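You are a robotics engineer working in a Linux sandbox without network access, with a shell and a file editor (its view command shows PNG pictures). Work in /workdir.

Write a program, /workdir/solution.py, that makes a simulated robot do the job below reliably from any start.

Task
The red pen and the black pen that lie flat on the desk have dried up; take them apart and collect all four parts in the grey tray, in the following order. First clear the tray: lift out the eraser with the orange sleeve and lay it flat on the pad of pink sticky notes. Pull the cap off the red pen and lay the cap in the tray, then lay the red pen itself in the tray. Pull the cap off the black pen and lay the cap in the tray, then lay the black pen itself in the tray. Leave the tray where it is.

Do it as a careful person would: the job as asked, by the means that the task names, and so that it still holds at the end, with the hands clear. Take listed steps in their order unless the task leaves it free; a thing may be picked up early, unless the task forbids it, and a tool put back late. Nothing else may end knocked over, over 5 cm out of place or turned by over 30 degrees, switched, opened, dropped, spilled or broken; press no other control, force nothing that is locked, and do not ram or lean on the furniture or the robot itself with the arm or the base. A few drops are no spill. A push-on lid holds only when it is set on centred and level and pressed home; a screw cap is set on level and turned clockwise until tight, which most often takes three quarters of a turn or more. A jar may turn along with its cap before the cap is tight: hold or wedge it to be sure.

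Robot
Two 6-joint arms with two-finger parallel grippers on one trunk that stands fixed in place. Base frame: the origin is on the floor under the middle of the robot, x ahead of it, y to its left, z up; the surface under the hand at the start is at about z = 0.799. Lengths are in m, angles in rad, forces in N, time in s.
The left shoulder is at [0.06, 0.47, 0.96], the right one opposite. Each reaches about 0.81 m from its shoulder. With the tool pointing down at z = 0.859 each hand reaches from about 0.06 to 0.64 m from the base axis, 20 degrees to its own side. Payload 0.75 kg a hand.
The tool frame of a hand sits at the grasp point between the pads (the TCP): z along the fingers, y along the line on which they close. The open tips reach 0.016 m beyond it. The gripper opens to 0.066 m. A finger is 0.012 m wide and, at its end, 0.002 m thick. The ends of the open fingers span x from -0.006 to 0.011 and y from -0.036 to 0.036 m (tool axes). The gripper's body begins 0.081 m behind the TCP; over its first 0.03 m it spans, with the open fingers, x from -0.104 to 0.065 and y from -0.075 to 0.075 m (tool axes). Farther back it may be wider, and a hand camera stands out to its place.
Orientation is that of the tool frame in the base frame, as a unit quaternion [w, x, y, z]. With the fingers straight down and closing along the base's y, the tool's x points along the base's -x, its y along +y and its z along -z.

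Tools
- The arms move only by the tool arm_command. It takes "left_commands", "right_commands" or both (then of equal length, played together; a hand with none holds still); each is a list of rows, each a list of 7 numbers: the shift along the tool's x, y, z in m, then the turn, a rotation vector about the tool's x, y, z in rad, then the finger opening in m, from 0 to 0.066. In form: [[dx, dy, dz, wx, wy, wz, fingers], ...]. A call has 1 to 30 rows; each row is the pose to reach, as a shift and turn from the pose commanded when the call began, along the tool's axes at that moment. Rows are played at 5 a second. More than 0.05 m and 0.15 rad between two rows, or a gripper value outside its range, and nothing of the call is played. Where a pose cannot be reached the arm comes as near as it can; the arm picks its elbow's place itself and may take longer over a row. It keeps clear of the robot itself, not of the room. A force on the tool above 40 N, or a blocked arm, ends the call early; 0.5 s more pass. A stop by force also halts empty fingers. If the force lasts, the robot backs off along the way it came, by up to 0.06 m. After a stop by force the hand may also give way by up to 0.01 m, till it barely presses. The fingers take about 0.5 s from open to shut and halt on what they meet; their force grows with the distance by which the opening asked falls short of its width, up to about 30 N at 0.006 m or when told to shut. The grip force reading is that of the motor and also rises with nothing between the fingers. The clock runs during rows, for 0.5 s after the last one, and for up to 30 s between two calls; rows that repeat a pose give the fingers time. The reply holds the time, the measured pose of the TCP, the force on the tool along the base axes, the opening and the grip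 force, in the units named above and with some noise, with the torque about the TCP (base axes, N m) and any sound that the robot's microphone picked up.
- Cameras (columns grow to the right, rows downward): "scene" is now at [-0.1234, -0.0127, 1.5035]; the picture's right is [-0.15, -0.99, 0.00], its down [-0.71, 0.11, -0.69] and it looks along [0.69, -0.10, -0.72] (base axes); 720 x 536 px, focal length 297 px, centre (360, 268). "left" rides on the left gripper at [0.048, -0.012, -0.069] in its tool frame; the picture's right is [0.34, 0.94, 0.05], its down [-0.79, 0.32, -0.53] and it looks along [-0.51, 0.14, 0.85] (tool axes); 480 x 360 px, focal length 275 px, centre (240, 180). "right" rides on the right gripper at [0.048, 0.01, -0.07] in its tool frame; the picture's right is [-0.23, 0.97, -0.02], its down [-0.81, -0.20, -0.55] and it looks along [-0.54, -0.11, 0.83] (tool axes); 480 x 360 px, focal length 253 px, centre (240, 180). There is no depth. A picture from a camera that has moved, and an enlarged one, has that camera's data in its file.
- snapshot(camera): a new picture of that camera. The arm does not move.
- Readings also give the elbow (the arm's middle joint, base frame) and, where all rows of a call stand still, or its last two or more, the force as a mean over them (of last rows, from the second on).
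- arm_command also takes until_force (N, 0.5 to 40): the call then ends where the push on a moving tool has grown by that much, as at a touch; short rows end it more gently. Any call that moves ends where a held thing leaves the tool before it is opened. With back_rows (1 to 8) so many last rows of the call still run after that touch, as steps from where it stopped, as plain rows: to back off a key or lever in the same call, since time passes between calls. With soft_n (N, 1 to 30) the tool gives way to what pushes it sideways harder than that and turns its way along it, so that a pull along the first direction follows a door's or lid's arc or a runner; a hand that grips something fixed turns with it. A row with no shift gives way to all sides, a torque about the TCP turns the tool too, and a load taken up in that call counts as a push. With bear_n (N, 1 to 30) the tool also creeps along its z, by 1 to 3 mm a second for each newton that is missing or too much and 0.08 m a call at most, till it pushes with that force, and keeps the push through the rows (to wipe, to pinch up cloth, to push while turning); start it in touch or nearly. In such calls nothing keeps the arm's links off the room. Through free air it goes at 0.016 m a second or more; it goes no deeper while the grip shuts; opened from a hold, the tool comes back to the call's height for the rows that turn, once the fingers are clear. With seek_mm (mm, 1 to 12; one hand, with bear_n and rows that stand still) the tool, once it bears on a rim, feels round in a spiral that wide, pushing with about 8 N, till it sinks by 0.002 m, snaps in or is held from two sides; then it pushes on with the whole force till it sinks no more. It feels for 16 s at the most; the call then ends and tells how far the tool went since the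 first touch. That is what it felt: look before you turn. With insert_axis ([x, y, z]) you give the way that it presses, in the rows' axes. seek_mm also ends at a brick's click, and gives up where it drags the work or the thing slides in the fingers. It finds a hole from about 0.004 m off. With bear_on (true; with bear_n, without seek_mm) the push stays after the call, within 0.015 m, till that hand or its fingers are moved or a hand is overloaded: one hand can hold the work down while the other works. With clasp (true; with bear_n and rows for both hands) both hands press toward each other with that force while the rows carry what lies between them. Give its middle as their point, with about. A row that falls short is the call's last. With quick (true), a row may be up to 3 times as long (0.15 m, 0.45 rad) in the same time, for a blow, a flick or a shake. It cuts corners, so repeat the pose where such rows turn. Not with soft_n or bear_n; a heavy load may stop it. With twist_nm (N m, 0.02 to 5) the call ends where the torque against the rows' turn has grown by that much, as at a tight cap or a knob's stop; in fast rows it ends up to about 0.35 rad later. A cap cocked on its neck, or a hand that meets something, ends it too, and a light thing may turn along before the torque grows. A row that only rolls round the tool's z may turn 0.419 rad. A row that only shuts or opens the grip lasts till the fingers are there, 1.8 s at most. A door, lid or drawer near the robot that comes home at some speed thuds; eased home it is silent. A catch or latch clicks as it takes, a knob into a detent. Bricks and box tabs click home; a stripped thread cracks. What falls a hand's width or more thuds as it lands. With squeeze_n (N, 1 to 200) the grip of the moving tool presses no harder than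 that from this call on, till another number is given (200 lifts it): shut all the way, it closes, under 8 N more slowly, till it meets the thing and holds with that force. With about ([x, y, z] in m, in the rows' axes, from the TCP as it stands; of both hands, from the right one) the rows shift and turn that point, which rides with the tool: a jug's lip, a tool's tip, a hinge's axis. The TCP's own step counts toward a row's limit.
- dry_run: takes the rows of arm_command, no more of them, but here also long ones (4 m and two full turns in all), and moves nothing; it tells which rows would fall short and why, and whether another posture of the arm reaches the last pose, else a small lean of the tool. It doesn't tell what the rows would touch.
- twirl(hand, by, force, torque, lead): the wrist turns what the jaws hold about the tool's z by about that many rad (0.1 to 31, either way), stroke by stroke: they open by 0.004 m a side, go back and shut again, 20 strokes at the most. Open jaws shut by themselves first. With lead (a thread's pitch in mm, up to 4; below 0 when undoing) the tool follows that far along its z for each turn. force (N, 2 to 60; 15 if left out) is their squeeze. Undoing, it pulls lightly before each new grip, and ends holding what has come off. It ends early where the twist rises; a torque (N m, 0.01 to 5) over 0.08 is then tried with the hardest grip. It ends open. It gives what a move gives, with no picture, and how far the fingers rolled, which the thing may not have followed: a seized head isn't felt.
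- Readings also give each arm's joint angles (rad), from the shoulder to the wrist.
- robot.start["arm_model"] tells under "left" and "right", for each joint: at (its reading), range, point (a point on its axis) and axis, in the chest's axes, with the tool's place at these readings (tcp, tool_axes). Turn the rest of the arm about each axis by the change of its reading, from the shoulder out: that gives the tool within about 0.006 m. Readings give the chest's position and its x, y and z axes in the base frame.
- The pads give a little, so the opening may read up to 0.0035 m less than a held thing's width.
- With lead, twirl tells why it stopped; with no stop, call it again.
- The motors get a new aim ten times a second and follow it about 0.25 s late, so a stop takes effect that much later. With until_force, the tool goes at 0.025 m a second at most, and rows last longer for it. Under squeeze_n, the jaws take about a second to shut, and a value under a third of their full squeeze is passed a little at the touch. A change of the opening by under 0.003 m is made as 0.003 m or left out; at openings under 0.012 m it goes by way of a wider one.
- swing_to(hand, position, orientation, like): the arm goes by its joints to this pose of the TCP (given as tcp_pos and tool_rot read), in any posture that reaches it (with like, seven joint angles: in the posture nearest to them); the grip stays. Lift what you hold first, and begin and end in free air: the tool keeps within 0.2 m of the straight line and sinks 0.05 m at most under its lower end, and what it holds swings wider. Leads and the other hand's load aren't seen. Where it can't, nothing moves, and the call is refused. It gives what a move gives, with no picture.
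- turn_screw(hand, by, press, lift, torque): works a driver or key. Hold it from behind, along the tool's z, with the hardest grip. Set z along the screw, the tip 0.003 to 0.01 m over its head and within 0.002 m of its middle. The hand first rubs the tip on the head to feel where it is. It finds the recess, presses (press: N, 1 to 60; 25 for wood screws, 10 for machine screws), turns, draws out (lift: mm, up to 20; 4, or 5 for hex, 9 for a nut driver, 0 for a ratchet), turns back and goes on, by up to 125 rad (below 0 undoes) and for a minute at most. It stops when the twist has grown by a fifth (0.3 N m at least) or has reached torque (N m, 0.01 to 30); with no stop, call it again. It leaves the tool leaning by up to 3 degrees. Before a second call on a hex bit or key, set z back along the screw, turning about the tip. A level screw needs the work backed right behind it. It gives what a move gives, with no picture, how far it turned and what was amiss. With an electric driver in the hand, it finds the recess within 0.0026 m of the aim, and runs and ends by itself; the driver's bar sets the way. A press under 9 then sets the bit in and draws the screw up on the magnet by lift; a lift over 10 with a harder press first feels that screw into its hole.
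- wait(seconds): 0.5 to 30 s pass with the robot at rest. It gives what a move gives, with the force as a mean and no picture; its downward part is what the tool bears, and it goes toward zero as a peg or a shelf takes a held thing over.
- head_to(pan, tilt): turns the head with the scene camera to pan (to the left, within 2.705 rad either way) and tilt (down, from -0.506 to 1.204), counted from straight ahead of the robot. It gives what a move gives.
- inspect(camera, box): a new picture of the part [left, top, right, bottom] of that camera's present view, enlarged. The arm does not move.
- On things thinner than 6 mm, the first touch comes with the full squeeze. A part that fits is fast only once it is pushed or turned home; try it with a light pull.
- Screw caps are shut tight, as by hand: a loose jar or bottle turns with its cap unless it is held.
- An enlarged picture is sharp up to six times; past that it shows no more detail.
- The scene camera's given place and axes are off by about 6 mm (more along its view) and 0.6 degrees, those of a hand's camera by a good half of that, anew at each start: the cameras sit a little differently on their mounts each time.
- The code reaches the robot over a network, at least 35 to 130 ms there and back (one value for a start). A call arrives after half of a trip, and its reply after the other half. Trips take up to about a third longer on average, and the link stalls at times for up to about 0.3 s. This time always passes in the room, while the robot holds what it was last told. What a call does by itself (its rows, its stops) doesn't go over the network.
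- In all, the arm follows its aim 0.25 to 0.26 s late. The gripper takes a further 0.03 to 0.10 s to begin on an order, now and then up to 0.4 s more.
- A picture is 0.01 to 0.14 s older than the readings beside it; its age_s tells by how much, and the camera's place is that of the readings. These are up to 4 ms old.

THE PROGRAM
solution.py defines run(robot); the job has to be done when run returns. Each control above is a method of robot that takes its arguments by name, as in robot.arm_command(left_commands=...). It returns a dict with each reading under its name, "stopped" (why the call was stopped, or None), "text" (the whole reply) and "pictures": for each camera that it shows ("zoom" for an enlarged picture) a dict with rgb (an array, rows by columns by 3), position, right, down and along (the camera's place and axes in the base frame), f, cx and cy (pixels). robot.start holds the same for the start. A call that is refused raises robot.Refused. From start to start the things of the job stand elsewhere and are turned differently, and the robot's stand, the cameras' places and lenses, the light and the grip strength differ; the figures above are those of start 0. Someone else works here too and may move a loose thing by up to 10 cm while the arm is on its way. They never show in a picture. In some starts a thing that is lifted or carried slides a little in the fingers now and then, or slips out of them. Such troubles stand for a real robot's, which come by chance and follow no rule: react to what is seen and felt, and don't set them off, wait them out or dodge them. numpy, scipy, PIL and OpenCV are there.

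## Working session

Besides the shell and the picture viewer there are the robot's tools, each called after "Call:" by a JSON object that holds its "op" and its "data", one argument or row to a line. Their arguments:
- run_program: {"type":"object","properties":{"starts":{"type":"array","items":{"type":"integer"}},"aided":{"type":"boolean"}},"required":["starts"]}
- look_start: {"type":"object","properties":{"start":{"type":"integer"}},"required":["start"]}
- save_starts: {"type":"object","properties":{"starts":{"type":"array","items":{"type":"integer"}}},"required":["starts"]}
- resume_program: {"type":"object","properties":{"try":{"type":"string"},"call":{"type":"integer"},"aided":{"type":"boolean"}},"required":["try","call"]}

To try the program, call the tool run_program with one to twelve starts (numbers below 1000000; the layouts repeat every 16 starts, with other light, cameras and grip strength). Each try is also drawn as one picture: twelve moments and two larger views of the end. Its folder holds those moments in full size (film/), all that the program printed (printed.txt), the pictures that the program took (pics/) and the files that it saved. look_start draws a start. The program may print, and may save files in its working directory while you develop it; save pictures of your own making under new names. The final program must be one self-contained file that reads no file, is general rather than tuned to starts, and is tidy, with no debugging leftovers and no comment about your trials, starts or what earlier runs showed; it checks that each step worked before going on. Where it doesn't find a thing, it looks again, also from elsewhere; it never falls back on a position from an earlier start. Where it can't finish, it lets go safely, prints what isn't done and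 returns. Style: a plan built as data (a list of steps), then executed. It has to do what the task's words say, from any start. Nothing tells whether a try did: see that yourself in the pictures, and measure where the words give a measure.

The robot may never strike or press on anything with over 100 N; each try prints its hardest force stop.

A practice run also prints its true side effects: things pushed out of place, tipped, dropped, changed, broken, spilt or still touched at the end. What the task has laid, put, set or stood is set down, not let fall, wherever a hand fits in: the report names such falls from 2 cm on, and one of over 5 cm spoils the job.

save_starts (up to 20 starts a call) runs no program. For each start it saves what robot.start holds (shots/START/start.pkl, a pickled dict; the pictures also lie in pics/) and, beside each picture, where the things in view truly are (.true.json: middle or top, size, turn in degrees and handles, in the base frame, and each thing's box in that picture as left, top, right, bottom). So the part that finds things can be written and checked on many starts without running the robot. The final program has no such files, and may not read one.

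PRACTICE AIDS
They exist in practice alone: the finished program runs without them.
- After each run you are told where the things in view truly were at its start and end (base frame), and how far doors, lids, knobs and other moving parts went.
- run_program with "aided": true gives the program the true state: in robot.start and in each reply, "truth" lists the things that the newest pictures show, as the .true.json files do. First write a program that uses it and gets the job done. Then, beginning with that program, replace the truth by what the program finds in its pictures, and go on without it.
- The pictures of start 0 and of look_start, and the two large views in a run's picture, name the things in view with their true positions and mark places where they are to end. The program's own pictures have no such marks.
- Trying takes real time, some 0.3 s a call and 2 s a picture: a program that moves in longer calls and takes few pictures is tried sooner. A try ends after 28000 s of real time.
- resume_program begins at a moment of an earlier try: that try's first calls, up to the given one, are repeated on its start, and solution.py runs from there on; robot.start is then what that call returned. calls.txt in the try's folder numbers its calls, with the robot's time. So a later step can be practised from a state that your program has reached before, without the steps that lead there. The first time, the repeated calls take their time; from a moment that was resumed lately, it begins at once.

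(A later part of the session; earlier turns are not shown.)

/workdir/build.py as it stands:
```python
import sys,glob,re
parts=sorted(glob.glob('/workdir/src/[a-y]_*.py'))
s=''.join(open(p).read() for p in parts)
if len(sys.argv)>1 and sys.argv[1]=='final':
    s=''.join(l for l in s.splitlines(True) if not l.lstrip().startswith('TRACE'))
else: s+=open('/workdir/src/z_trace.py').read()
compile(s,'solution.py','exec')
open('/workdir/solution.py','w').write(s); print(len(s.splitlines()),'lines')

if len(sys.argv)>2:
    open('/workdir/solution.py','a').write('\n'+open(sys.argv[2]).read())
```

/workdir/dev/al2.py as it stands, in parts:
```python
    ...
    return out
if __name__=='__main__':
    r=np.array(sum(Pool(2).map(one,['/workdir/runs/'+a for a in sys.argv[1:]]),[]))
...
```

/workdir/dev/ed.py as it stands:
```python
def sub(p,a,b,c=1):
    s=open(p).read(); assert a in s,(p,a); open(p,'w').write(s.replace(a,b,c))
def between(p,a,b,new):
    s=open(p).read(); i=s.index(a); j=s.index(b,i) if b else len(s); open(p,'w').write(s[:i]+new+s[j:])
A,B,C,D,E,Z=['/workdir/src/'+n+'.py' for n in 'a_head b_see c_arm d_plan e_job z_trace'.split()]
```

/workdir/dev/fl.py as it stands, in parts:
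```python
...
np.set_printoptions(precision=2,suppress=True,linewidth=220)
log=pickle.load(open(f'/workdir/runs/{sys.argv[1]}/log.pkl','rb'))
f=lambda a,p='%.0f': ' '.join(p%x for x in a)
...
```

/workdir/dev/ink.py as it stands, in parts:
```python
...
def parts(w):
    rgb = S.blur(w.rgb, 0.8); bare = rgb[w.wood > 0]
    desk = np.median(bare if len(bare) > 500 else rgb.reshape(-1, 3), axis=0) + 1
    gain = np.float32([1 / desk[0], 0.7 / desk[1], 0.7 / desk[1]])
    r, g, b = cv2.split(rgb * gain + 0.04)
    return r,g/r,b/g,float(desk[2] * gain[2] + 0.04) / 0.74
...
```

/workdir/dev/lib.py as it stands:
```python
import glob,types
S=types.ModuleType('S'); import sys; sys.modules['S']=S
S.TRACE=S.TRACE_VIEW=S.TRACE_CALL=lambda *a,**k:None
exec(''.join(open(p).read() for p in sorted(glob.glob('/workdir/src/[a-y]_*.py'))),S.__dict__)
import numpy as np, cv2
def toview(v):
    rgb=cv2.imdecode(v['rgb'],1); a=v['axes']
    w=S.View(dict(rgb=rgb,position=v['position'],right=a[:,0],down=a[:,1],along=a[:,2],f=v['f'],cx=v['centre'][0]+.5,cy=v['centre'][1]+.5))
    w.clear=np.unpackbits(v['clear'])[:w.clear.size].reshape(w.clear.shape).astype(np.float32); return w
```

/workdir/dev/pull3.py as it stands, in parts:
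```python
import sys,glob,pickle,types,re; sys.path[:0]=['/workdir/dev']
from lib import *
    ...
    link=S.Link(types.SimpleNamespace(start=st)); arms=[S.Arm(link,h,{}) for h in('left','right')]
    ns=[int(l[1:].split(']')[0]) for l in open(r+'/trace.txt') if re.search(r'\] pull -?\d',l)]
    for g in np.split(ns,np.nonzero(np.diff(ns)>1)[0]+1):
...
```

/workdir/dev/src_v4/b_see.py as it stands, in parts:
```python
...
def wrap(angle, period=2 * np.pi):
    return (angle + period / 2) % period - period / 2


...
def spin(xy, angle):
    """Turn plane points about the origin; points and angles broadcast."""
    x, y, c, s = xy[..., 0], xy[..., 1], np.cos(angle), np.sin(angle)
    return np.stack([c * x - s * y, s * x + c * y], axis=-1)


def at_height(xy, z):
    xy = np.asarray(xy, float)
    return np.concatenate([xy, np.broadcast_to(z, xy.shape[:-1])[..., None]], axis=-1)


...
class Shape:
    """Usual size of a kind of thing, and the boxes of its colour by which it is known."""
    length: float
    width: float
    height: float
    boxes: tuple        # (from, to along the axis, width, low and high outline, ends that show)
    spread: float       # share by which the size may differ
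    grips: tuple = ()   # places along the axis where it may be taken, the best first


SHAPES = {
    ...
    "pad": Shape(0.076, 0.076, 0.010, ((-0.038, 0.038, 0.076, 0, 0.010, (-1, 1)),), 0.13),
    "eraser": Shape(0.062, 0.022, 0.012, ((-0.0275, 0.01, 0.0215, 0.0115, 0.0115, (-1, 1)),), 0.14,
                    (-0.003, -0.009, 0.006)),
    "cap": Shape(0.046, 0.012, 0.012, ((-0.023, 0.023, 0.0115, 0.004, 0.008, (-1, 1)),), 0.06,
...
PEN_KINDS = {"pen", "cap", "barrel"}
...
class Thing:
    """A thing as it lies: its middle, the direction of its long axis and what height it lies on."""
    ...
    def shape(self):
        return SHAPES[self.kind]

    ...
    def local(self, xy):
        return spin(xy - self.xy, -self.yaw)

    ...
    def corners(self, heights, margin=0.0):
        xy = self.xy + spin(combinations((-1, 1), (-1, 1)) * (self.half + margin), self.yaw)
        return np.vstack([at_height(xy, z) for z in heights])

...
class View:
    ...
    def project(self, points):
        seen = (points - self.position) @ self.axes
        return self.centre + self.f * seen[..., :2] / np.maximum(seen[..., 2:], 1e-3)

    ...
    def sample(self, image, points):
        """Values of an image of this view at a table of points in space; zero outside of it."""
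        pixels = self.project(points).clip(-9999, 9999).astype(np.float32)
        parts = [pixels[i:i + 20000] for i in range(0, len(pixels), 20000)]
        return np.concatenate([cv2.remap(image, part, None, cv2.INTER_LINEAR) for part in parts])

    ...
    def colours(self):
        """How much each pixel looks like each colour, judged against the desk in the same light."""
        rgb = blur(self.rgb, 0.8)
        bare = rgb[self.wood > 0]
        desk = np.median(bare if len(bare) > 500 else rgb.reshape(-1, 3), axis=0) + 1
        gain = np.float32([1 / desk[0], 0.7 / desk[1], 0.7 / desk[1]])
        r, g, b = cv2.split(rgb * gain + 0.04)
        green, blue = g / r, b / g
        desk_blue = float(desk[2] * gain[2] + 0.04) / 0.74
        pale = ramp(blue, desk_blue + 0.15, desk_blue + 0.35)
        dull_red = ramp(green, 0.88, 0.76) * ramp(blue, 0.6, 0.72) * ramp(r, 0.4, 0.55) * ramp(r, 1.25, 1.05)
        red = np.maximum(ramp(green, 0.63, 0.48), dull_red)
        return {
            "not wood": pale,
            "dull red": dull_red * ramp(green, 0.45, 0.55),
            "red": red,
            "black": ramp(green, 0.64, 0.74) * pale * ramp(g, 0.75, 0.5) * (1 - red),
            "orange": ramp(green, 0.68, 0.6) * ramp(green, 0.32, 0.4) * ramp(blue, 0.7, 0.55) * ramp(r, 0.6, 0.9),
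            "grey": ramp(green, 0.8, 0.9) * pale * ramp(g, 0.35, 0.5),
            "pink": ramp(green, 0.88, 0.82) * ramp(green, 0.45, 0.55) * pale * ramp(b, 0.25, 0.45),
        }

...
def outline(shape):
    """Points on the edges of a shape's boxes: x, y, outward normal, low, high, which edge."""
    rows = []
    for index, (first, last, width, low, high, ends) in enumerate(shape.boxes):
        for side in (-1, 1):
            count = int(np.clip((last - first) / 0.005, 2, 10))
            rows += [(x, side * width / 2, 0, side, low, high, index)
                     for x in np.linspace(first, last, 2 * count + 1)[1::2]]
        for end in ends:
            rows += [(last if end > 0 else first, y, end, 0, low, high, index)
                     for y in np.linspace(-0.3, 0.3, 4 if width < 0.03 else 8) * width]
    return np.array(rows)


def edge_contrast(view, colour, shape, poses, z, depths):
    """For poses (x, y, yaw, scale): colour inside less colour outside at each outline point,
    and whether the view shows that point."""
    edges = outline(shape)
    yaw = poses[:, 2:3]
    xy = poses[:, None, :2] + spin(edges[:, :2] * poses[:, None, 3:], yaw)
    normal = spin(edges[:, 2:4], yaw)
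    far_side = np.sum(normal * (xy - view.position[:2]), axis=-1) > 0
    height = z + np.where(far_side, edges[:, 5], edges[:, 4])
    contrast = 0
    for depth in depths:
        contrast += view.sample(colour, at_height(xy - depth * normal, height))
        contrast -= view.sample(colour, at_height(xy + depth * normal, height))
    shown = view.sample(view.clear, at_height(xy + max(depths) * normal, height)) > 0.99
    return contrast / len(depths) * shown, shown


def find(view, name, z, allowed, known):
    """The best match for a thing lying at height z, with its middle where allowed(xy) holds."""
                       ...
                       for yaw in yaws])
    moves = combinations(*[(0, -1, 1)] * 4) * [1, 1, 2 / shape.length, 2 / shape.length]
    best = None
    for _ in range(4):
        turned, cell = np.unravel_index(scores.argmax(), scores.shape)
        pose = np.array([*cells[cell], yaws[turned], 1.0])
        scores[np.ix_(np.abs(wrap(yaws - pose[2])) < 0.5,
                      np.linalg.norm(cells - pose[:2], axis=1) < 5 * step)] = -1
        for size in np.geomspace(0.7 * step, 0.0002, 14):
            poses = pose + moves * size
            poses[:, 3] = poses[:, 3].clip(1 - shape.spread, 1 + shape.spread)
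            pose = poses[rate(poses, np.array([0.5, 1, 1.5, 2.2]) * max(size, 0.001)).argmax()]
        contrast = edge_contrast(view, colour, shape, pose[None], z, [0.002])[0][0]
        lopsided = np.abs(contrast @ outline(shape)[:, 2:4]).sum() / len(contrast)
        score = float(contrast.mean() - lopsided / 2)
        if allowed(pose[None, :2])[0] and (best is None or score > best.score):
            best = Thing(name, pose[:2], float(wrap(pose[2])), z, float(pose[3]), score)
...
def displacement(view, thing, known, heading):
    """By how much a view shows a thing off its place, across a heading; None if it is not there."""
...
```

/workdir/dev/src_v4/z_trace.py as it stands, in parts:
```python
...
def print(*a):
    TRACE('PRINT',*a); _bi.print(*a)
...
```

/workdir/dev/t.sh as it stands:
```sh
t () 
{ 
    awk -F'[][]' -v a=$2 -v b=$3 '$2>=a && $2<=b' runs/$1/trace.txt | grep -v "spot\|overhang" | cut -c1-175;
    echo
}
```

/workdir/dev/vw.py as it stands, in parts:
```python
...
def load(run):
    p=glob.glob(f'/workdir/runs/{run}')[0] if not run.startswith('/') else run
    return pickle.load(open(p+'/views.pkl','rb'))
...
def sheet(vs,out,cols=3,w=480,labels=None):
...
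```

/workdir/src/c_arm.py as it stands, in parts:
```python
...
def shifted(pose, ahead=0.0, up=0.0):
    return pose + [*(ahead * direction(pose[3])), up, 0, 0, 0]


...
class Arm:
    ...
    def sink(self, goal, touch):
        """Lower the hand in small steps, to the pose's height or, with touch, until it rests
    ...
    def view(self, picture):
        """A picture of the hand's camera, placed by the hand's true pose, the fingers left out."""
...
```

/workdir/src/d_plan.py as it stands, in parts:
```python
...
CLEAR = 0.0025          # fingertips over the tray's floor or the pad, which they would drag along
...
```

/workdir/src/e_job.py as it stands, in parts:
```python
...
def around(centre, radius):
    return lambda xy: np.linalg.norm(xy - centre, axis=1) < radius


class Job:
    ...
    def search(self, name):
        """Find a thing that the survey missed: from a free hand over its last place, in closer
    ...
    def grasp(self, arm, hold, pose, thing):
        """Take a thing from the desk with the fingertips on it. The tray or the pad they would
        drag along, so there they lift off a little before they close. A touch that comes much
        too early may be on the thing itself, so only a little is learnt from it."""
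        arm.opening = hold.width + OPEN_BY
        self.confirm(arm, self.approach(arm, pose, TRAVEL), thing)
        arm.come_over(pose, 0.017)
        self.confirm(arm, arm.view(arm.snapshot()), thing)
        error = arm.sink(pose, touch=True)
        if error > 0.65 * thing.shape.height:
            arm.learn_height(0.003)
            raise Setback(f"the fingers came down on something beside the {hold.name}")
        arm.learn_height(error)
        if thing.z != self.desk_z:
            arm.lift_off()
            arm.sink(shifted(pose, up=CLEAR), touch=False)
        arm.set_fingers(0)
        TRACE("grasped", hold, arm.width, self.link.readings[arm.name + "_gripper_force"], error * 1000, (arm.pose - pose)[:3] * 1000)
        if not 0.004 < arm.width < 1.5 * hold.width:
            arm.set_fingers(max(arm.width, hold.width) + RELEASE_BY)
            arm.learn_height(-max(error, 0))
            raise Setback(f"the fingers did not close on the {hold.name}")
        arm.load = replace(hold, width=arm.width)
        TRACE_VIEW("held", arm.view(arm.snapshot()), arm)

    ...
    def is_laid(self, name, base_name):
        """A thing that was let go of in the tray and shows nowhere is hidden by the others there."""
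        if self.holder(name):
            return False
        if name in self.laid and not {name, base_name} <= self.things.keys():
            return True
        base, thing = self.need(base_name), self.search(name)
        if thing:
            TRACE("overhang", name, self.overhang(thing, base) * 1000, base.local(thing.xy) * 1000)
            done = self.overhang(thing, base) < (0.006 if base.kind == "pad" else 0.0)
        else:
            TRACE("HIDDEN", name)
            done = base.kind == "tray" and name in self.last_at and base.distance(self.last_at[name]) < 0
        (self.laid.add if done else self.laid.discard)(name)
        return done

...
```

View /workdir/pics/v.png

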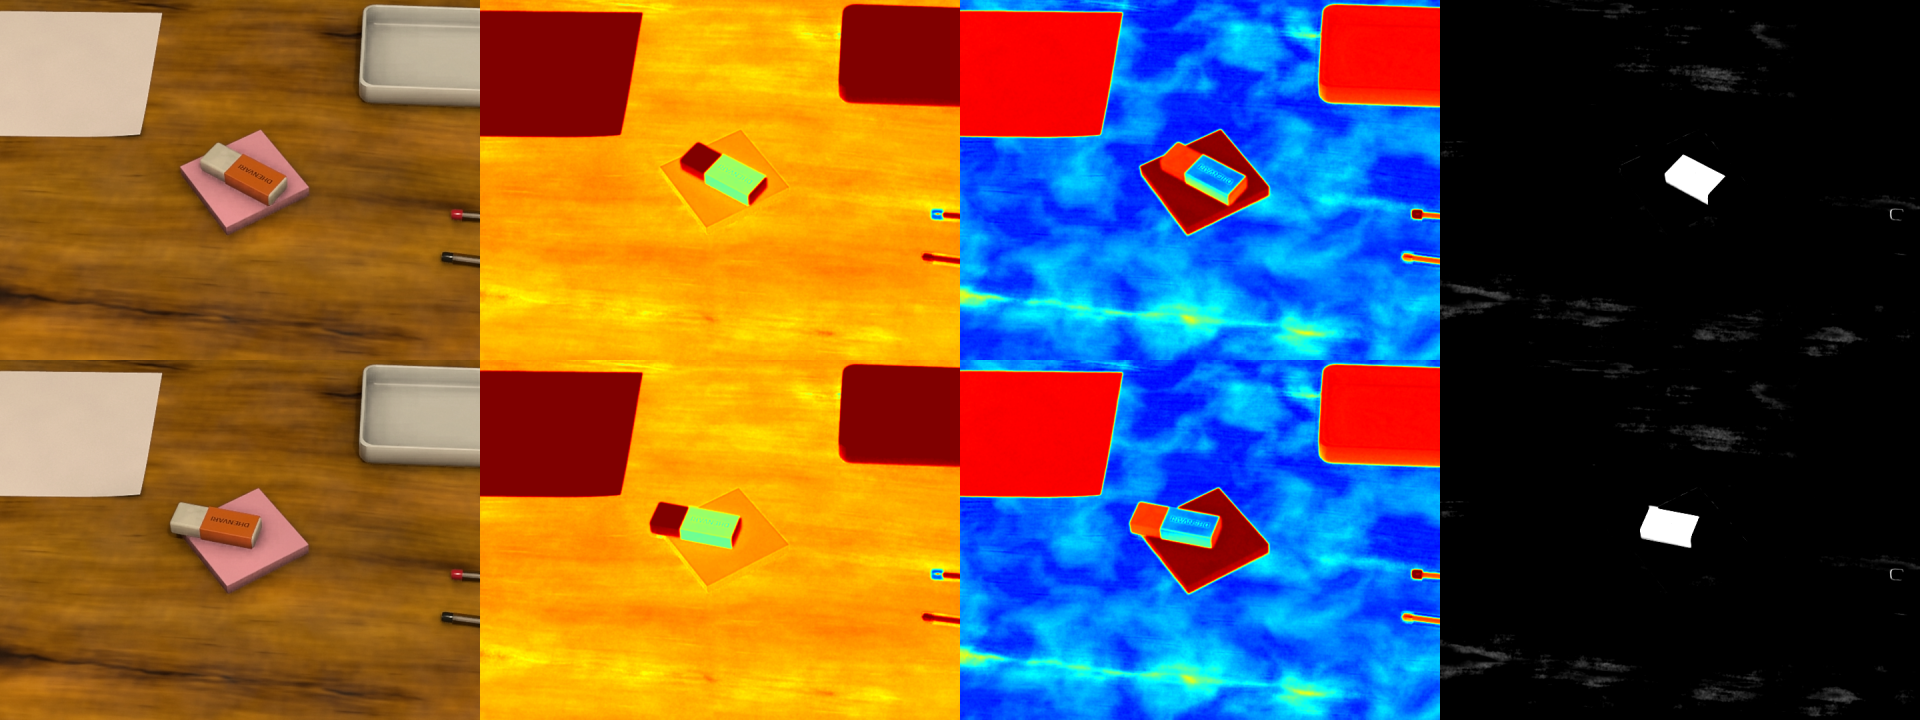

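```bash
cd /workdir && PYTHONPATH=dev python3 - <<'EOF'
from ed import *
sub(B,'''    grips: tuple = ()   # places along the axis where it may be taken, the best first
''','''    grips: tuple = ()   # places along the axis where it may be taken, the best first
    sleeve: bool = False    # the colour leaves the end faces free
''')
sub(B,'''0.0215, 0.0115, 0.0115, (-1, 1)),), 0.14,
                    (-0.003, -0.009, 0.006)),''','''0.0215, 0.001, 0.0115, (-1, 1)),), 0.14,
                    (-0.003, -0.009, 0.006), sleeve=True),''')
sub(B,'''y, end, 0, low, high, index)''','''y, end, 0, high if shape.sleeve else low, high, index)''')
EOF
cat > dev/er.py <<'EOF'
import sys,re,glob,pickle; sys.path[:0]=['/workdir/dev']
from lib import *; from vw import *
from multiprocessing import Pool
def job(r):
    try: vs=load(r); tr=open(r+'/trace.txt').read()
    except Exception: return None
    m=re.search(r'\] desk ([\d.]+)',tr)
    if not m: return None
    z=float(m[1])/1e3; out=[]; ims=[]
    spots=[(int(a),np.array(eval(b))/1e3,int(c),float(d)) for a,b,c,d in re.findall(r'\[(\d+)\]    spot eraser \(array\((\[.*?\])\), (-?\d+), [\d.]+, ([\d.]+)',tr)]
    if len(spots)<4: return None
    for (n,xy,yaw,sc),h in ((spots[1],0.004),(spots[-1],0.01)):
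        best=None
        for v in [v for v in vs if v['tag']=='zoom' and n-4<=v['n']<=n]:
            w=toview(v); p=w.project(S.at_height(xy,z))
            if w.f>1500 and (p>60).all() and (p<[660,480]).all(): best=w
        if best is None: continue
        th=S.find(best,'eraser',z+h,S.around(xy,0.05),[])
        if not th: out.append('none'); continue
        out.append('d%.1f a%.0f q%.2f>%.2f s%.2f'%(np.linalg.norm(th.xy-xy)*1e3,np.degrees(S.wrap(th.yaw-np.radians(yaw))),sc,th.score,th.scale))
        im=np.clip(best.rgb*230/np.percentile(best.rgb,99.5),0,255).astype(np.uint8); c=best.project(S.at_height(th.xy,th.top)).astype(int)
        cv2.polylines(im,[best.project(th.corners([th.top]))[[0,1,3,2]].round().astype(np.int32)],True,(0,255,255),1)
        ims.append(cv2.getRectSubPix(im,(128,96),tuple(map(float,c))))
    return r.split('/')[-1],out,ims
if __name__=='__main__':
    rs=[r for a in sys.argv[1:] for r in sorted(glob.glob('/workdir/runs/'+a+'*'))]
    res=[x for x in Pool(6).map(job,rs) if x]
    for n,o,_ in res: print(n,*o,sep=' | ')
    ims=[i for x in res for i in x[2]]
    sheet(ims,'/workdir/pics/v.png',10,160,['']*len(ims))
EOF
python3 dev/er.py 019 020 027 028
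```

```text
019_start17 | d1.7 a-1 q1.00>0.87 s0.90 | d0.1 a0 q0.68>1.00 s0.92
019_start26 | d0.2 a-0 q0.95>0.86 s1.01 | d0.4 a-1 q0.89>0.93 s1.03
019_start28 | d0.9 a1 q1.00>0.86 s0.94 | d1.6 a6 q0.98>0.67 s0.94
019_start30 | d1.3 a-1 q1.00>0.86 s0.88 | d0.6 a1 q1.00>1.00 s0.93
019_start31 | d0.5 a3 q1.00>1.00 s1.10 | d0.6 a1 q0.68>1.00 s1.10
019_start33 | d1.7 a-1 q1.00>0.86 s0.92 | d0.1 a-0 q0.68>1.00 s0.94
020_start32 | d0.2 a2 q1.00>0.86 s1.03 | d1.4 a-1 q0.68>1.00 s1.05
020_start36 | d0.2 a-2 q1.00>1.00 s0.99 | d0.4 a-1 q0.68>1.00 s1.00
020_start38 | d0.9 a-0 q1.00>0.86 s1.03 | d0.6 a0 q1.00>0.93 s1.04
020_start41 | d1.1 a-1 q1.00>0.86 s0.91 | d0.5 a-0 q0.68>1.00 s0.94
020_start46 | d1.6 a-2 q1.00>0.86 s0.90 | d0.6 a-3 q1.00>1.00 s0.94
020_start50 | d1.1 a-1 q1.00>0.86 s0.97 | d0.6 a-0 q0.68>1.00 s1.01
020_start55 | d1.4 a1 q1.00>0.93 s1.01 | d0.9 a-0 q1.00>0.92 s1.04
020_start56 | d1.2 a-0 q1.00>0.86 s1.01 | d0.9 a-0 q1.00>0.90 s1.03
027_start21 | d1.3 a0 q1.00>0.86 s0.88 | d16.4 a166 q0.65>0.96 s0.91
027_start27 | d1.4 a-1 q1.00>0.86 s0.95 | d1.8 a-1 q1.00>0.93 s0.96
027_start40 | d1.2 a1 q1.00>0.86 s0.99 | d1.1 a0 q1.00>0.89 s1.02
027_start48 | d0.7 a-3 q1.00>1.00 s1.03 | d17.7 a165 q0.55>1.00 s1.03
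027_start49 | d1.4 a-1 q1.00>0.86 s0.88 | d16.0 a165 q0.58>1.00 s0.92
027_start64 | d0.1 a1 q1.00>0.86 s1.06 | d0.8 a-0 q0.52>1.00 s1.08
027_start73 | d1.1 a-1 q1.00>0.86 s0.94 | d17.3 a170 q0.57>0.99 s0.96
027_start76 | d0.8 a-1 q1.00>0.86 s0.94 | d1.1 a9 q1.00>0.63 s0.94
027_start94 | d1.5 a-1 q1.00>0.86 s0.90 | d0.5 a0 q1.00>1.00 s0.95
027_start95 | d0.3 a-0 q1.00>1.00 s1.06 | d1.4 a0 q0.92>0.93 s1.05
027_start97 | d1.7 a-2 q1.00>0.86 s0.86 | d16.8 a-164 q0.55>1.00 s0.91
027_start99 | d0.9 a0 q1.00>0.86 s1.00 | d1.7 a0 q0.95>0.85 s0.99
028_start110 | d1.4 a-1 q1.00>0.86 s0.91 | d0.8 a0 q1.00>1.00 s0.96
028_start115 | d1.1 a1 q1.00>0.86 s1.02 | d1.9 a1 q0.95>0.93 s1.01
028_start116 | d0.5 a-3 q1.00>1.00 s1.00 | d17.5 a164 q0.57>1.00 s1.01
028_start118 | d1.0 a-0 q1.00>0.86 s1.02 | d0.5 a1 q1.00>0.93 s1.03
028_start119 | d1.9 a2 q1.00>0.91 s0.99 | d0.7 a1 q1.00>0.92 s1.01
028_start122 | d0.4 a-0 q1.00>0.86 s1.08 | d19.3 a166 q0.60>1.00 s1.08
028_start125 | d0.3 a-3 q1.00>1.00 s0.87 | d1.1 a1 q1.00>0.93 s0.87
028_start64 | d0.2 a1 q1.00>0.86 s1.05 | d1.0 a0 q0.52>1.00 s1.06
028_start94 | d1.3 a-1 q1.00>0.86 s0.91 | d0.4 a-0 q1.00>1.00 s0.95
028_start99 | d1.1 a1 q1.00>0.86 s1.00 | d2.2 a-1 q0.96>0.93 s0.98
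```

View /workdir/pics/v.png

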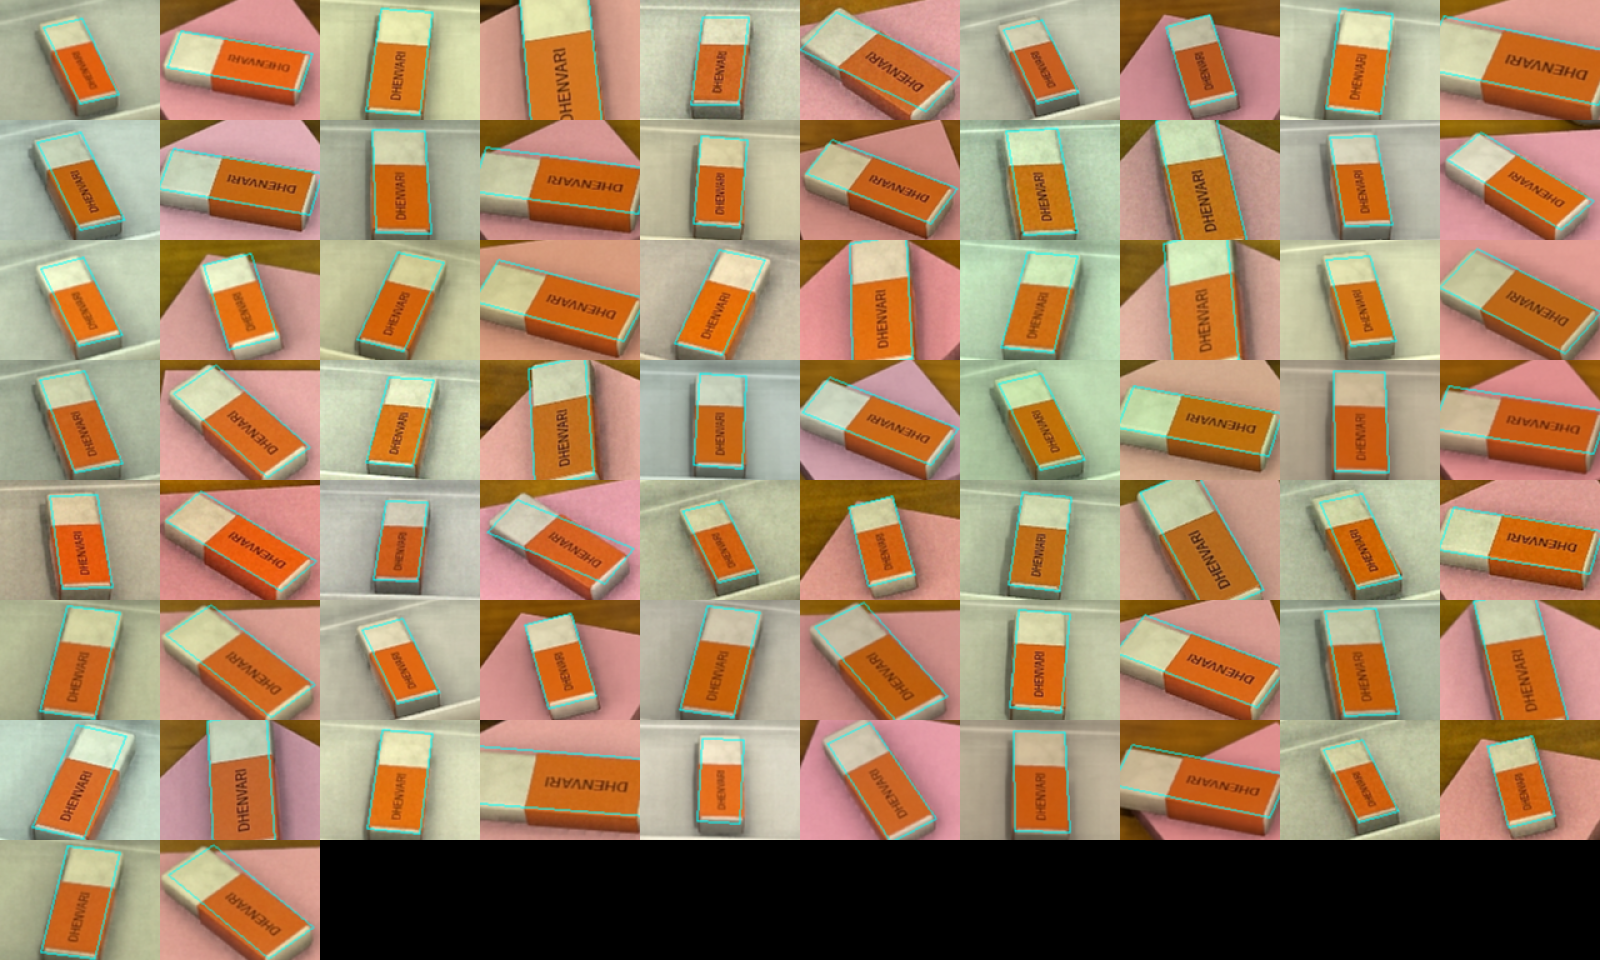

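```bash
cd /workdir && cat > dev/er2.py <<'EOF'
import sys,re,glob,pickle; sys.path[:0]=['/workdir/dev']
from lib import *; from vw import *
from multiprocessing import Pool
def job(r):
    vs=load(r); tr=open(r+'/trace.txt').read(); out=[]
    old={int(a):(float(b),float(c.split()[1])) for a,b,c in re.findall(r'\[(\d+)\] still there\? eraser ([\d.-]+) [\d.]+ \[(.*?)\]',tr)}
    for v in vs:
        if v['tag']=='check' and v['thing']['name']=='eraser':
            w=toview(v); th=S.Thing(**v['thing']); got=[]
            S.TRACE=lambda *a: got.append(a)
            h=th.yaw if np.cos(th.yaw)*w.axes[0,2]+np.sin(th.yaw)*w.axes[1,2]>0 else th.yaw+np.pi
            S.displacement(w,th,[],h)
            out.append('%.2f %.1f>%.2f %.1f'%(*old[v['n']],got[0][2],got[0][4][1]))
    return r.split('/')[-1],out
if __name__=='__main__':
    for n,o in Pool(6).map(job,[r for a in sys.argv[1:] for r in sorted(glob.glob('/workdir/runs/'+a+'*'))]): print(n,*o,sep=' | ')
EOF
python3 dev/er2.py 028; PYTHONPATH=dev python3 - <<'EOF'
from ed import *
sub(B,'''    far_side = np.sum(normal * (xy - view.position[:2]), axis=-1) > 0
    height = z + np.where(far_side, edges[:, 5], edges[:, 4])
''','''    sight = view.position[:2] - xy
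    facing = np.sum(normal * sight, axis=-1) > 0.3 * shape.sleeve * np.linalg.norm(sight, axis=-1)
    height = z + np.where(facing, edges[:, 4], edges[:, 5])
''')
sub(B,'0.0002, 14)','0.0002, 20)')
EOF
echo; python3 dev/er2.py 028;  python3 dev/er.py 019 027 028
```

```text
028_start110 | 0.82 -1.0>0.81 -1.0 | 0.80 -3.0>0.78 -2.5
028_start115 | 0.91 0.0>0.91 0.5 | 0.43 0.5>0.44 1.0
028_start116 | 1.00 -0.5>0.86 -0.5 | 0.36 -0.5>0.35 -0.5
028_start118 | 0.96 -0.5>0.81 -0.5 | 0.95 -0.5>0.86 -2.5 | 0.97 0.0>0.82 -0.5 | 0.90 -2.0>0.81 -3.0
028_start119 | 0.99 0.0>0.85 0.0 | 0.33 -3.5>0.33 -3.5
028_start122 | 0.96 0.0>0.96 0.0 | 0.25 -1.0>0.26 -1.0
028_start125 | 0.94 0.5>0.75 0.0 | 0.48 -0.5>0.37 -1.0
028_start64 | 1.00 -1.0>0.87 -1.0 | 0.58 0.5>0.58 0.5 | 0.54 -2.0>0.54 -2.5 | 0.60 0.5>0.56 3.5
028_start94 | 0.96 -1.5>0.94 -1.0 | 0.66 -2.0>0.64 -1.0
028_start99 | 0.88 0.0>0.88 0.0 | 0.88 0.0>0.84 -1.0

028_start110 | 0.82 -1.0>0.81 -1.0 | 0.80 -3.0>0.78 -2.5
028_start115 | 0.91 0.0>0.91 0.5 | 0.43 0.5>0.44 1.0
028_start116 | 1.00 -0.5>1.00 -0.5 | 0.36 -0.5>0.36 -0.5
028_start118 | 0.96 -0.5>0.96 -0.5 | 0.95 -0.5>0.95 -0.5 | 0.97 0.0>0.97 0.0 | 0.90 -2.0>0.90 -2.0
028_start119 | 0.99 0.0>0.99 0.0 | 0.33 -3.5>0.33 -3.5
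028_start122 | 0.96 0.0>0.96 0.0 | 0.25 -1.0>0.26 -1.0
028_start125 | 0.94 0.5>0.94 0.5 | 0.48 -0.5>0.48 -0.5
028_start64 | 1.00 -1.0>1.00 -1.0 | 0.58 0.5>0.58 0.5 | 0.54 -2.0>0.54 -2.5 | 0.60 0.5>0.60 0.5
028_start94 | 0.96 -1.5>0.94 -1.0 | 0.66 -2.0>0.64 -1.0
028_start99 | 0.88 0.0>0.88 0.0 | 0.88 0.0>0.88 0.0
019_start17 | d0.4 a-2 q1.00>1.00 s0.95 | d0.2 a0 q0.68>1.00 s0.92
019_start26 | d0.3 a-0 q0.95>1.00 s1.01 | d0.4 a-0 q0.89>1.00 s1.04
019_start28 | d0.1 a0 q1.00>1.00 s0.96 | d1.4 a-1 q0.98>0.57 s0.95
019_start30 | d0.3 a0 q1.00>1.00 s0.92 | d0.5 a-0 q1.00>1.00 s0.93
019_start31 | d0.2 a1 q1.00>1.00 s1.09 | d0.5 a-0 q0.68>1.00 s1.10
019_start33 | d0.6 a-3 q1.00>1.00 s0.97 | d0.2 a-1 q0.68>1.00 s0.94
027_start21 | d0.1 a0 q1.00>1.00 s0.93 | d16.4 a166 q0.65>0.96 s0.91
027_start27 | d0.4 a-1 q1.00>1.00 s1.00 | d2.5 a-3 q1.00>0.93 s0.95
027_start40 | d0.0 a-0 q1.00>1.00 s1.03 | d0.6 a-3 q1.00>0.86 s1.02
027_start48 | d0.2 a-0 q1.00>1.00 s1.03 | d17.9 a164 q0.55>1.00 s1.04
027_start49 | d0.5 a-3 q1.00>1.00 s0.92 | d16.1 a164 q0.58>1.00 s0.93
027_start64 | d0.0 a0 q1.00>1.00 s1.08 | d0.8 a0 q0.52>1.00 s1.07
027_start73 | d0.2 a-0 q1.00>1.00 s0.97 | d17.3 a169 q0.57>0.99 s0.96
027_start76 | d0.1 a-0 q1.00>1.00 s0.97 | d2.5 a-18 q1.00>0.62 s0.96
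027_start94 | d0.2 a0 q1.00>1.00 s0.94 | d0.3 a0 q1.00>1.00 s0.94
027_start95 | d0.2 a-1 q1.00>1.00 s1.05 | d1.3 a2 q0.92>0.93 s1.04
027_start97 | d0.4 a-2 q1.00>1.00 s0.90 | d16.8 a-163 q0.55>1.00 s0.92
027_start99 | d0.0 a0 q1.00>1.00 s1.03 | d1.8 a0 q0.95>0.88 s0.98
028_start110 | d0.1 a-0 q1.00>1.00 s0.96 | d0.8 a0 q1.00>1.00 s0.97
028_start115 | d0.1 a0 q1.00>1.00 s1.04 | d1.9 a0 q0.95>0.93 s1.01
028_start116 | d0.1 a0 q1.00>1.00 s1.00 | d17.6 a164 q0.57>1.00 s1.01
028_start118 | d0.2 a-0 q1.00>1.00 s1.05 | d0.2 a0 q1.00>1.00 s1.06
028_start119 | d0.3 a2 q1.00>1.00 s1.04 | d0.3 a1 q1.00>1.00 s1.03
028_start122 | d0.1 a0 q1.00>1.00 s1.09 | d19.3 a166 q0.60>1.00 s1.07
028_start125 | d0.1 a-0 q1.00>1.00 s0.89 | d1.1 a1 q1.00>0.93 s0.87
028_start64 | d0.2 a1 q1.00>1.00 s1.06 | d1.0 a0 q0.52>1.00 s1.06
028_start94 | d0.2 a-1 q1.00>1.00 s0.95 | d0.4 a-1 q1.00>1.00 s0.95
028_start99 | d0.4 a0 q1.00>1.00 s1.03 | d2.3 a-1 q0.96>0.93 s0.98
```

```bash
cd /workdir && cat > dev/er3.py <<'EOF'
import sys,re,glob,pickle; sys.path[:0]=['/workdir/dev']; args=sys.argv[1:]; sys.argv=['x']
from lib import *; from vw import *
from ink import parts
np.set_printoptions(precision=2,suppress=True)
for r in [r for a in args for r in sorted(glob.glob('/workdir/runs/'+a+'*'))]:
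    vs=load(r); tr=open(r+'/trace.txt').read(); z=float(re.search(r'\] desk ([\d.]+)',tr)[1])/1e3
    n,xy=[(int(a),np.array(eval(b))/1e3) for a,b in re.findall(r'\[(\d+)\]    spot eraser \(array\((\[.*?\])\)',tr)][-1]
    for v in [v for v in vs if v['tag']=='zoom' and n-4<=v['n']<=n]:
        w=toview(v); p=w.project(S.at_height(xy,z))
        if w.f>1500 and (p>60).all() and (p<[660,480]).all(): best=w
    th=S.find(best,'eraser',z+0.01,S.around(xy,0.05),[]); l=th.local(best.position[:2]); f=l[1]/np.linalg.norm(l)
    if abs(f)<0.45: continue
    R,G,B,db=parts(best)
    pts=np.array([[[*(th.xy+S.spin(np.array([x,y])*th.scale,th.yaw)),th.z+h] for x in np.linspace(-0.02,0.004,7)] for y,h in((np.sign(f)*0.011,0.005),(0.007,0.0115))])
    print(r[-12:],'side/top r',*[np.median(best.sample(m.astype(np.float32),pts),axis=1) for m in (R,G,B,best.colours['orange'])])
EOF
python3 dev/er3.py 019 027 028
```

```text
/019_start17 side/top r [1.3  1.82] [0.42 0.46] [0.5  0.24] [1. 1.]
/019_start28 side/top r [1.05 1.5 ] [0.53 0.55] [0.7  0.39] [0.02 1.  ]
/019_start31 side/top r [1.02 1.45] [0.48 0.52] [0.46 0.26] [1. 1.]
/019_start33 side/top r [1.11 1.58] [0.45 0.48] [0.44 0.22] [1. 1.]
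/027_start21 side/top r [1.09 1.53] [0.53 0.55] [0.51 0.25] [1. 1.]
/027_start27 side/top r [1.22 1.59] [0.49 0.51] [0.54 0.33] [0.92 1.  ]
/027_start48 side/top r [1.02 1.47] [0.49 0.54] [0.52 0.26] [1. 1.]
/027_start49 side/top r [1.12 1.63] [0.5  0.54] [0.33 0.15] [1. 1.]
/027_start64 side/top r [1.05 1.44] [0.49 0.52] [0.45 0.25] [1. 1.]
/027_start73 side/top r [1.16 1.74] [0.44 0.47] [0.54 0.2 ] [0.99 1.  ]
/027_start97 side/top r [1.03 1.46] [0.5  0.55] [0.32 0.09] [1. 1.]
/027_start99 side/top r [1.2  1.67] [0.49 0.5 ] [0.62 0.33] [0.5 1. ]
028_start116 side/top r [1.08 1.56] [0.46 0.51] [0.48 0.25] [1. 1.]
028_start122 side/top r [1.09 1.57] [0.46 0.5 ] [0.48 0.27] [1. 1.]
/028_start64 side/top r [1.05 1.45] [0.49 0.53] [0.45 0.25] [1. 1.]
/028_start99 side/top r [1.26 1.67] [0.48 0.5 ] [0.58 0.33] [0.78 1.  ]
```

```bash
cd /workdir && sed -i 's/ramp(blue, 0.7, 0.55) \* ramp(r, 0.6, 0.9)/ramp(blue, 0.84, 0.7) * ramp(r, 0.6, 0.9)/' src/b_see.py && python3 dev/er.py 015 016 019 020 027 028 | awk -F'|' '{split($2,a,">");split($3,b,">"); if (a[2]+0<0.92 || b[2]+0<0.92) print}'
```

```text
015_start6 | d0.2 a-1 q1.00>1.00 s1.09 | d1.1 a-0 q1.00>0.83 s1.13
019_start17 | d1.4 a-1 q1.00>0.87 s0.91 | d0.1 a0 q0.68>1.00 s0.94
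020_start56 | d0.4 a-1 q1.00>1.00 s1.06 | d1.0 a-7 q1.00>0.84 s1.05
027_start40 | d0.0 a-0 q1.00>1.00 s1.03 | d0.6 a-3 q1.00>0.86 s1.02
027_start76 | d0.4 a-0 q1.00>1.00 s0.99 | d1.8 a-1 q1.00>0.88 s0.95
```

```bash
cd /workdir && sed -i 's/done = self.overhang(thing, base) < (0.006 if base.kind == "pad" else 0.0)/done = self.overhang(thing, base) < (0.002 if name in self.laid else 0.0)/' src/e_job.py; source dev/t.sh; for r in 028_start99 028_start118; do grep "spot tray" runs/$r/trace.txt | sed 's/.*array//' | cut -c1-18 | tr '\n' ' '; echo; n=$(grep -m1 grasped runs/$r/trace.txt | tr -d '[' | cut -d']' -f1); t $r $((n-17)) $((n+4)) | sed 's/  */ /g'; done; python3 dev/vw.py 028_start99 | cut -c1-400
```

```text
([566.4,   7.3]),  ([565.8,   7.3]),  ([565.8,   7.2]),  ([566.6,  16.6]),  ([566.9,  16.6]),  ([566.8,  16.5]),  ([566.9,  16.5]),  ([566.8,  16.5]),  ([566.9,  16.5]),  ([566.8,  16.5]),  ([566.9,  16.6]),  
[27] move left [550.5 9.5 858.4] [-9.4 0. 42. ] err [-1.4 1.3 4. ] [-0.2 -0.5 0.3] [-21.0, 24.7, 1.0] [-10.4 7.2] 0.041
[28] move left [560.3 7.8 825.2] [-9.4 0. 42. ] err [ 0.1 -0.6 -0.7] [ 0.4 0.3 -0.1] [-23.5, 26.1, 2.3] [-9.4 6.2] 0.041
[29] still there? eraser 0.879 0.945 [-4. 0.]
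[30] move left [560.5 7.2 820.6] [-9. 0.3 41.9] err [-0.5 0.1 -0.8] [-0.2 0.2 -0.3] [-19.8, 21.7, 2.8] [-9.4 3.9] 0.041
[31] move left [560. 7.4 815.7] [-9.2 0.4 41.6] err [-0.1 0.7 -1. ] [-0. -0.1 0.1] [8.1, -9.0, 3.8] [ -8.3 -11.1] 0.041
[32] move left [559.9 8. 810.8] [-9.3 0.3 41.7] err [ 0.3 -0.3 2.6] [ 0.2 -0.2 0.1] [5.2, -6.9, 4.7] [-10. -11.3] 0.041
[33] move left [560.2 7.7 809.4] [-9.1 0.2 41.8] err [-0.6 1.1 -2.3] [ 0.1 0.2 -0.2] [-9.3, 11.9, 4.3] [-10.3 -2.1] 0.041
[34] move left [559.7 8.8 805. ] [-9. 0.4 41.6] err [0.3 0.1 2.3] [-0.2 0.1 0.1] [3.3, -5.6, 4.8] [-10.4 -10.8] 0.041
[35] move left [560. 8.9 805.4] [-9.2 0.5 41.7] err [0.2 0.1 1.5] [0.3 0. 0.1] [-7.1, 6.9, 7.0] [-14.6 -8.2] 0.041
[36] move left [560.2 9. 809.4] [-9. 0.5 41.8] err [-0.4 0.1 -0.9] [-0.1 0.1 -0.2] [-19.1, 22.4, 2.1] [-7.2 6.4] 0.041
[37] move left [559.9 9.1 809.7] [-9. 0.6 41.6] err [ 0.5 -0.4 -1.5] [ 0. -0.2 0.2] [23.1, -27.7, -5.0] [ 6.8 -6.7] 0.041
[38] move left [560.3 8.8 809.4] [-9. 0.4 41.8] err [-0.2 -0.3 -0.1] [ 0.2 -0.2 0. ] [23.3, -26.1, -9.0] [13.5 -0. ] 0.041
[39] move left [560.1 8.4 810.5] [-8.8 0.2 41.8] err [-1.2 0.9 -1.8] [-0.1 0.3 -0.5] [7.3, -10.0, -7.7] [10.5 6.3] 0.041
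[40] move left [558.9 9.3 809.9] [-9. 0.5 41.3] err [-0.1 0.4 -1.3] [ 0.1 0.1 -0. ] [1.5, -1.3, -8.6] [11.6 11.4] 0.041
[41] move left [558.8 9.7 809.8] [-8.8 0.5 41.3] err [ 0.9 -1. 2.5] [-0.1 -0.1 0.1] [-0.2, 0.2, -6.9] [8.7 9.7] 0.041
[42] move left [559.7 8.7 810.7] [-9. 0.5 41.4] err [1.6 0.2 2.4] [ 0.2 -0. 0.5] [14.5, -18.3, -1.1] [ 0.2 -7.5] 0.041
[43] move left [561.4 8.9 810.7] [-8.8 0.4 42. ] err [-0.6 0.4 -0.6] [-0.2 0.1 -0. ] [7.9, -8.5, 3.5] [ -8. -10.7] 0.041
[44] grasped Hold(name='eraser', along=-0.003, skew=0.0, lean=0.7330382858376184, width=0.022628019760322794) 0.022 33.2 -1.386 [-0.2 1.8 -0.3]
[46] move left [560. 9.7 846.2] [-8.9 0.6 41.9] err [ 0.2 -1.6 -4.2] [-0.1 0. -0.4] [1.8, -1.6, -8.8] [12.2 12.1] 0.022
[47] move left [441.3 141.2 846.2] [47.7 0. 42. ] err [ 2.3 -2.2 13.8] [-0.4 -0.8 -0. ] [15.7, -20.8, -6.1] [11.1 -7.2] 0.022
[48] move left [441.3 141.2 846.2] [47.7 0. 42. ] err [-0.8 2. 3. ] [ 0.2 -0. 0.2] [3.2, -4.5, 5.1] [ -9.5 -11.9] 0.022

([ 591. , -104.9]) ([ 590.6, -104.9]) ([ 590.4, -104.9]) ([590. , -96.7]),  ([589.9, -97.4]),  ([589.9, -97.3]),  ([589.9, -97.3]),  ([589.8, -97.6]),  ([588.8, -98. ]),  ([589. , -96.8]),  ([589.2, -96.9]),  ([589.2, -96.8]),  ([591.5, -98.4]),  ([591.7, -98.3]),  
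[23] STEP ('lay', 'eraser', 'pad') 0 t 22.4 []
[23] ROUTE eraser right 0.4 Hold(name='eraser', along=-0.003, skew=0.0, lean=0.5585053606381855, width=0.023211646143531984) [ 3.8 0. 32. ] [12.9 0. 32. ]
[24] move right [ 506.6 -110.2 869.1] [ 3.8 0. 32. ] err [ -9.4 -1. -16.7] [ 0.1 -1. -0.5] [-13.5, -15.0, 1.1] [-8.6 11.6] 0.041
[25] move right [ 506.6 -110.2 869.1] [ 3.8 0. 32. ] err [ 1.6 0.4 -2.1] [ 0.1 -0.4 0.1] [-2.3, -1.8, -9.4] [ 9.7 14.4] 0.041
[26] align 0.84 [-1.6 -0. -1.8] [-0.8 -5.2 -2.3] 2
[26] still there? eraser 0.962 0.788 [-0. -0.5]
[27] move right [ 576.4 -105.6 854.8] [ 3.8 0. 32. ] err [-2.1 0.2 -0.6] [-0.3 0.5 -0.3] [-20.2, -16.8, 0.3] [-9.1 10.3] 0.041
[28] move right [ 586.4 -104.9 822.1] [ 3.8 0. 32. ] err [ 0. -0.9 0.4] [ 0.1 0.1 -0.5] [-20.3, -17.0, 3.8] [-12.3 6.4] 0.041
[29] still there? eraser 0.946 0.924 [-0. -0.5]
[30] move right [ 586.4 -105.3 818.5] [ 3.9 0.1 31.5] err [1.9 0.6 2.4] [0. 0.1 0.6] [5.2, 5.7, 5.9] [-10.9 -13.7] 0.041
[31] move right [ 588.3 -104.7 816.9] [ 3.9 0.2 32.1] err [-0.2 -0.4 0.1] [-0.1 0. 0. ] [5.1, 3.8, 4.5] [ -8.9 -11.1] 0.041
[32] move right [ 588.1 -105.1 813. ] [ 3.8 0.3 32.1] err [ 0. -0.1 0.8] [0. 0. 0.] [5.1, 4.7, 5.9] [-11.1 -13.5] 0.041
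[33] move right [ 588.1 -105.2 809.8] [ 3.8 0.3 32.1] err [-0. 0.1 -1.2] [-0.1 0. 0. ] [5.2, 4.1, 4.8] [ -9.5 -11.8] 0.041
[34] move right [ 588.1 -105.1 806.1] [ 3.7 0.3 32.1] err [-0.3 0.3 0.2] [0.1 0.1 0. ] [5.0, 4.7, 6.4] [-12. -14.3] 0.041
[35] move right [ 587.8 -104.7 804.4] [ 3.8 0.4 32.1] err [-0. -0.6 -1.3] [-0. -0.1 -0.1] [-4.0, -2.4, 7.5] [-14.8 -9.5] 0.041
[36] move right [ 587.8 -105.4 801. ] [ 3.8 0.3 32. ] err [0.3 0.1 1.9] [-0. -0. 0.1] [-5.3, -4.1, 7.1] [-14.3 -7.7] 0.041
[37] move right [ 588.1 -105.3 806.3] [ 3.8 0.3 32.1] err [-0.1 0.2 -0.4] [-0.1 -0.1 -0.1] [-10.4, -10.3, 1.1] [-5.6 5.5] 0.041
[38] move right [ 588. -105.1 807.1] [ 3.7 0.2 32. ] err [1.2 0.7 3.4] [0. 0. 0.] [-7.4, -5.5, -2.7] [0.7 7.9] 0.041
[39] move right [ 589.2 -104.4 807.6] [ 3.7 0.2 32. ] err [-1.1 -0.2 -2.5] [0.4 0. 0.2] [14.8, 13.6, 4.1] [ -7.5 -18.5] 0.041
[40] grasped Hold(name='eraser', along=-0.003, skew=0.0, lean=0.5585053606381855, width=0.023211646143531984) 0.022 22.3 -2.179 [ 1.1 -0.8 -0. ]
[42] NOTE arm_command stopped in row 4 (right hand): the held thing left the tool; the commanded pose is now the measured one []
[42] PRINT Trying to lay the eraser on the pad: the eraser slipped out of the right hand
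[43] move right [ 586.5 -106.3 869.1] [ 3.5 0.1 32. ] err [-0.6 -0.4 -6.8] [-0.2 -0.4 -0.6] [0.6, -0.6, -9.2] [11.7 13.1] 0.0
[44] move right [ 586.5 -106.3 869.1] [ 3.5 0.1 32. ] err [-0.2 0.8 2. ] [0.1 0.1 0. ] [25.3, 22.0, -1.9] [ 9.2 -9.7] 0.0

[(7, 'zoom'), (9, 'left'), (12, 'right'), (14, 'zoom'), (15, 'zoom'), (16, 'zoom'), (17, 'zoom'), (18, 'zoom'), (19, 'zoom'), (20, 'zoom'), (21, 'zoom'), (22, 'zoom'), (23, 'zoom'), (26, 'left'), (26, 'check'), (29, 'check'), (45, 'held'), (49, 'left'), (49, 'check'), (61, 'down'), (66, 'zoom'), (67, 'zoom'), (68, 'zoom'), (69, 'zoom'), (70, 'zoom'), (73, 'left'), (73, 'check'), (75, 'check'), (83
```

```bash
cd /workdir && PYTHONPATH=dev python3 - <<'EOF'
from ed import *
sub(E,'arm.sink(shifted(pose, up=CLEAR), touch=False)','arm.sink(shifted(pose, up=CLEAR if thing.kind in PEN_KINDS else 1.6 * CLEAR), touch=False)')
EOF
cat > dev/x8.py <<'EOF'
_init=Job.__init__
def _i(self,robot):
    _init(self,robot); self.tight={'red pen','black pen'}
Job.__init__=_i
EOF
python3 build.py exp dev/x8.py; cat dev/rep.py
```

```text
1502 lines
import sys,re,glob,numpy as np
for d in sorted(sum([glob.glob('/workdir/runs/'+a+'*') for a in sys.argv[1:]],[])):
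    L=open(d+'/trace.txt').read().splitlines(); print('==',d.split('/')[-1]); last=None; pulls=[]; downs=[]; al=[]; grips=[]
    for i,l in enumerate(L):
        n=l.split(']')[0][1:]
        if 'spot tray (' in l:
            v=np.array([float(x) for x in re.findall(r'-?[\d.]+',l.split('array')[1])])
            if v[-1]>0.6:
                if last is not None and np.linalg.norm(v[:2]-last)>2.5: print('  tray moved',n,(v[:2]-last).round())
                last=v[:2]
        elif 'PRINT' in l or 'HIDDEN' in l or 'align failed' in l or ('NOTE' in l and 'pop' not in l): print('  ',l.replace('(the readings are from after the stop); the commanded pose is now the measured one','')[:150])
        elif 'pop' in l:
            p=[x for x in L[max(i-2,0):i] if '] pull ' in x]
            pulls.append(re.findall(r'\[[^\]]*\]',p[-1])[-1]+' slid '+p[-1].split()[2] if p else '-')
        elif 'set down' in l: downs.append(round(float(re.search(r'set down [a-z ]+ (-?[\d.]+)',l)[1])))
        elif '] align ' in l: al.append(float(l.split()[2]))
        elif 'grasped' in l: grips.append(l.split(') ')[1].split()[1])
    print('   grip',grips[:1],'pulls',pulls,'downs',downs,'align min',min(al) if al else None)
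```

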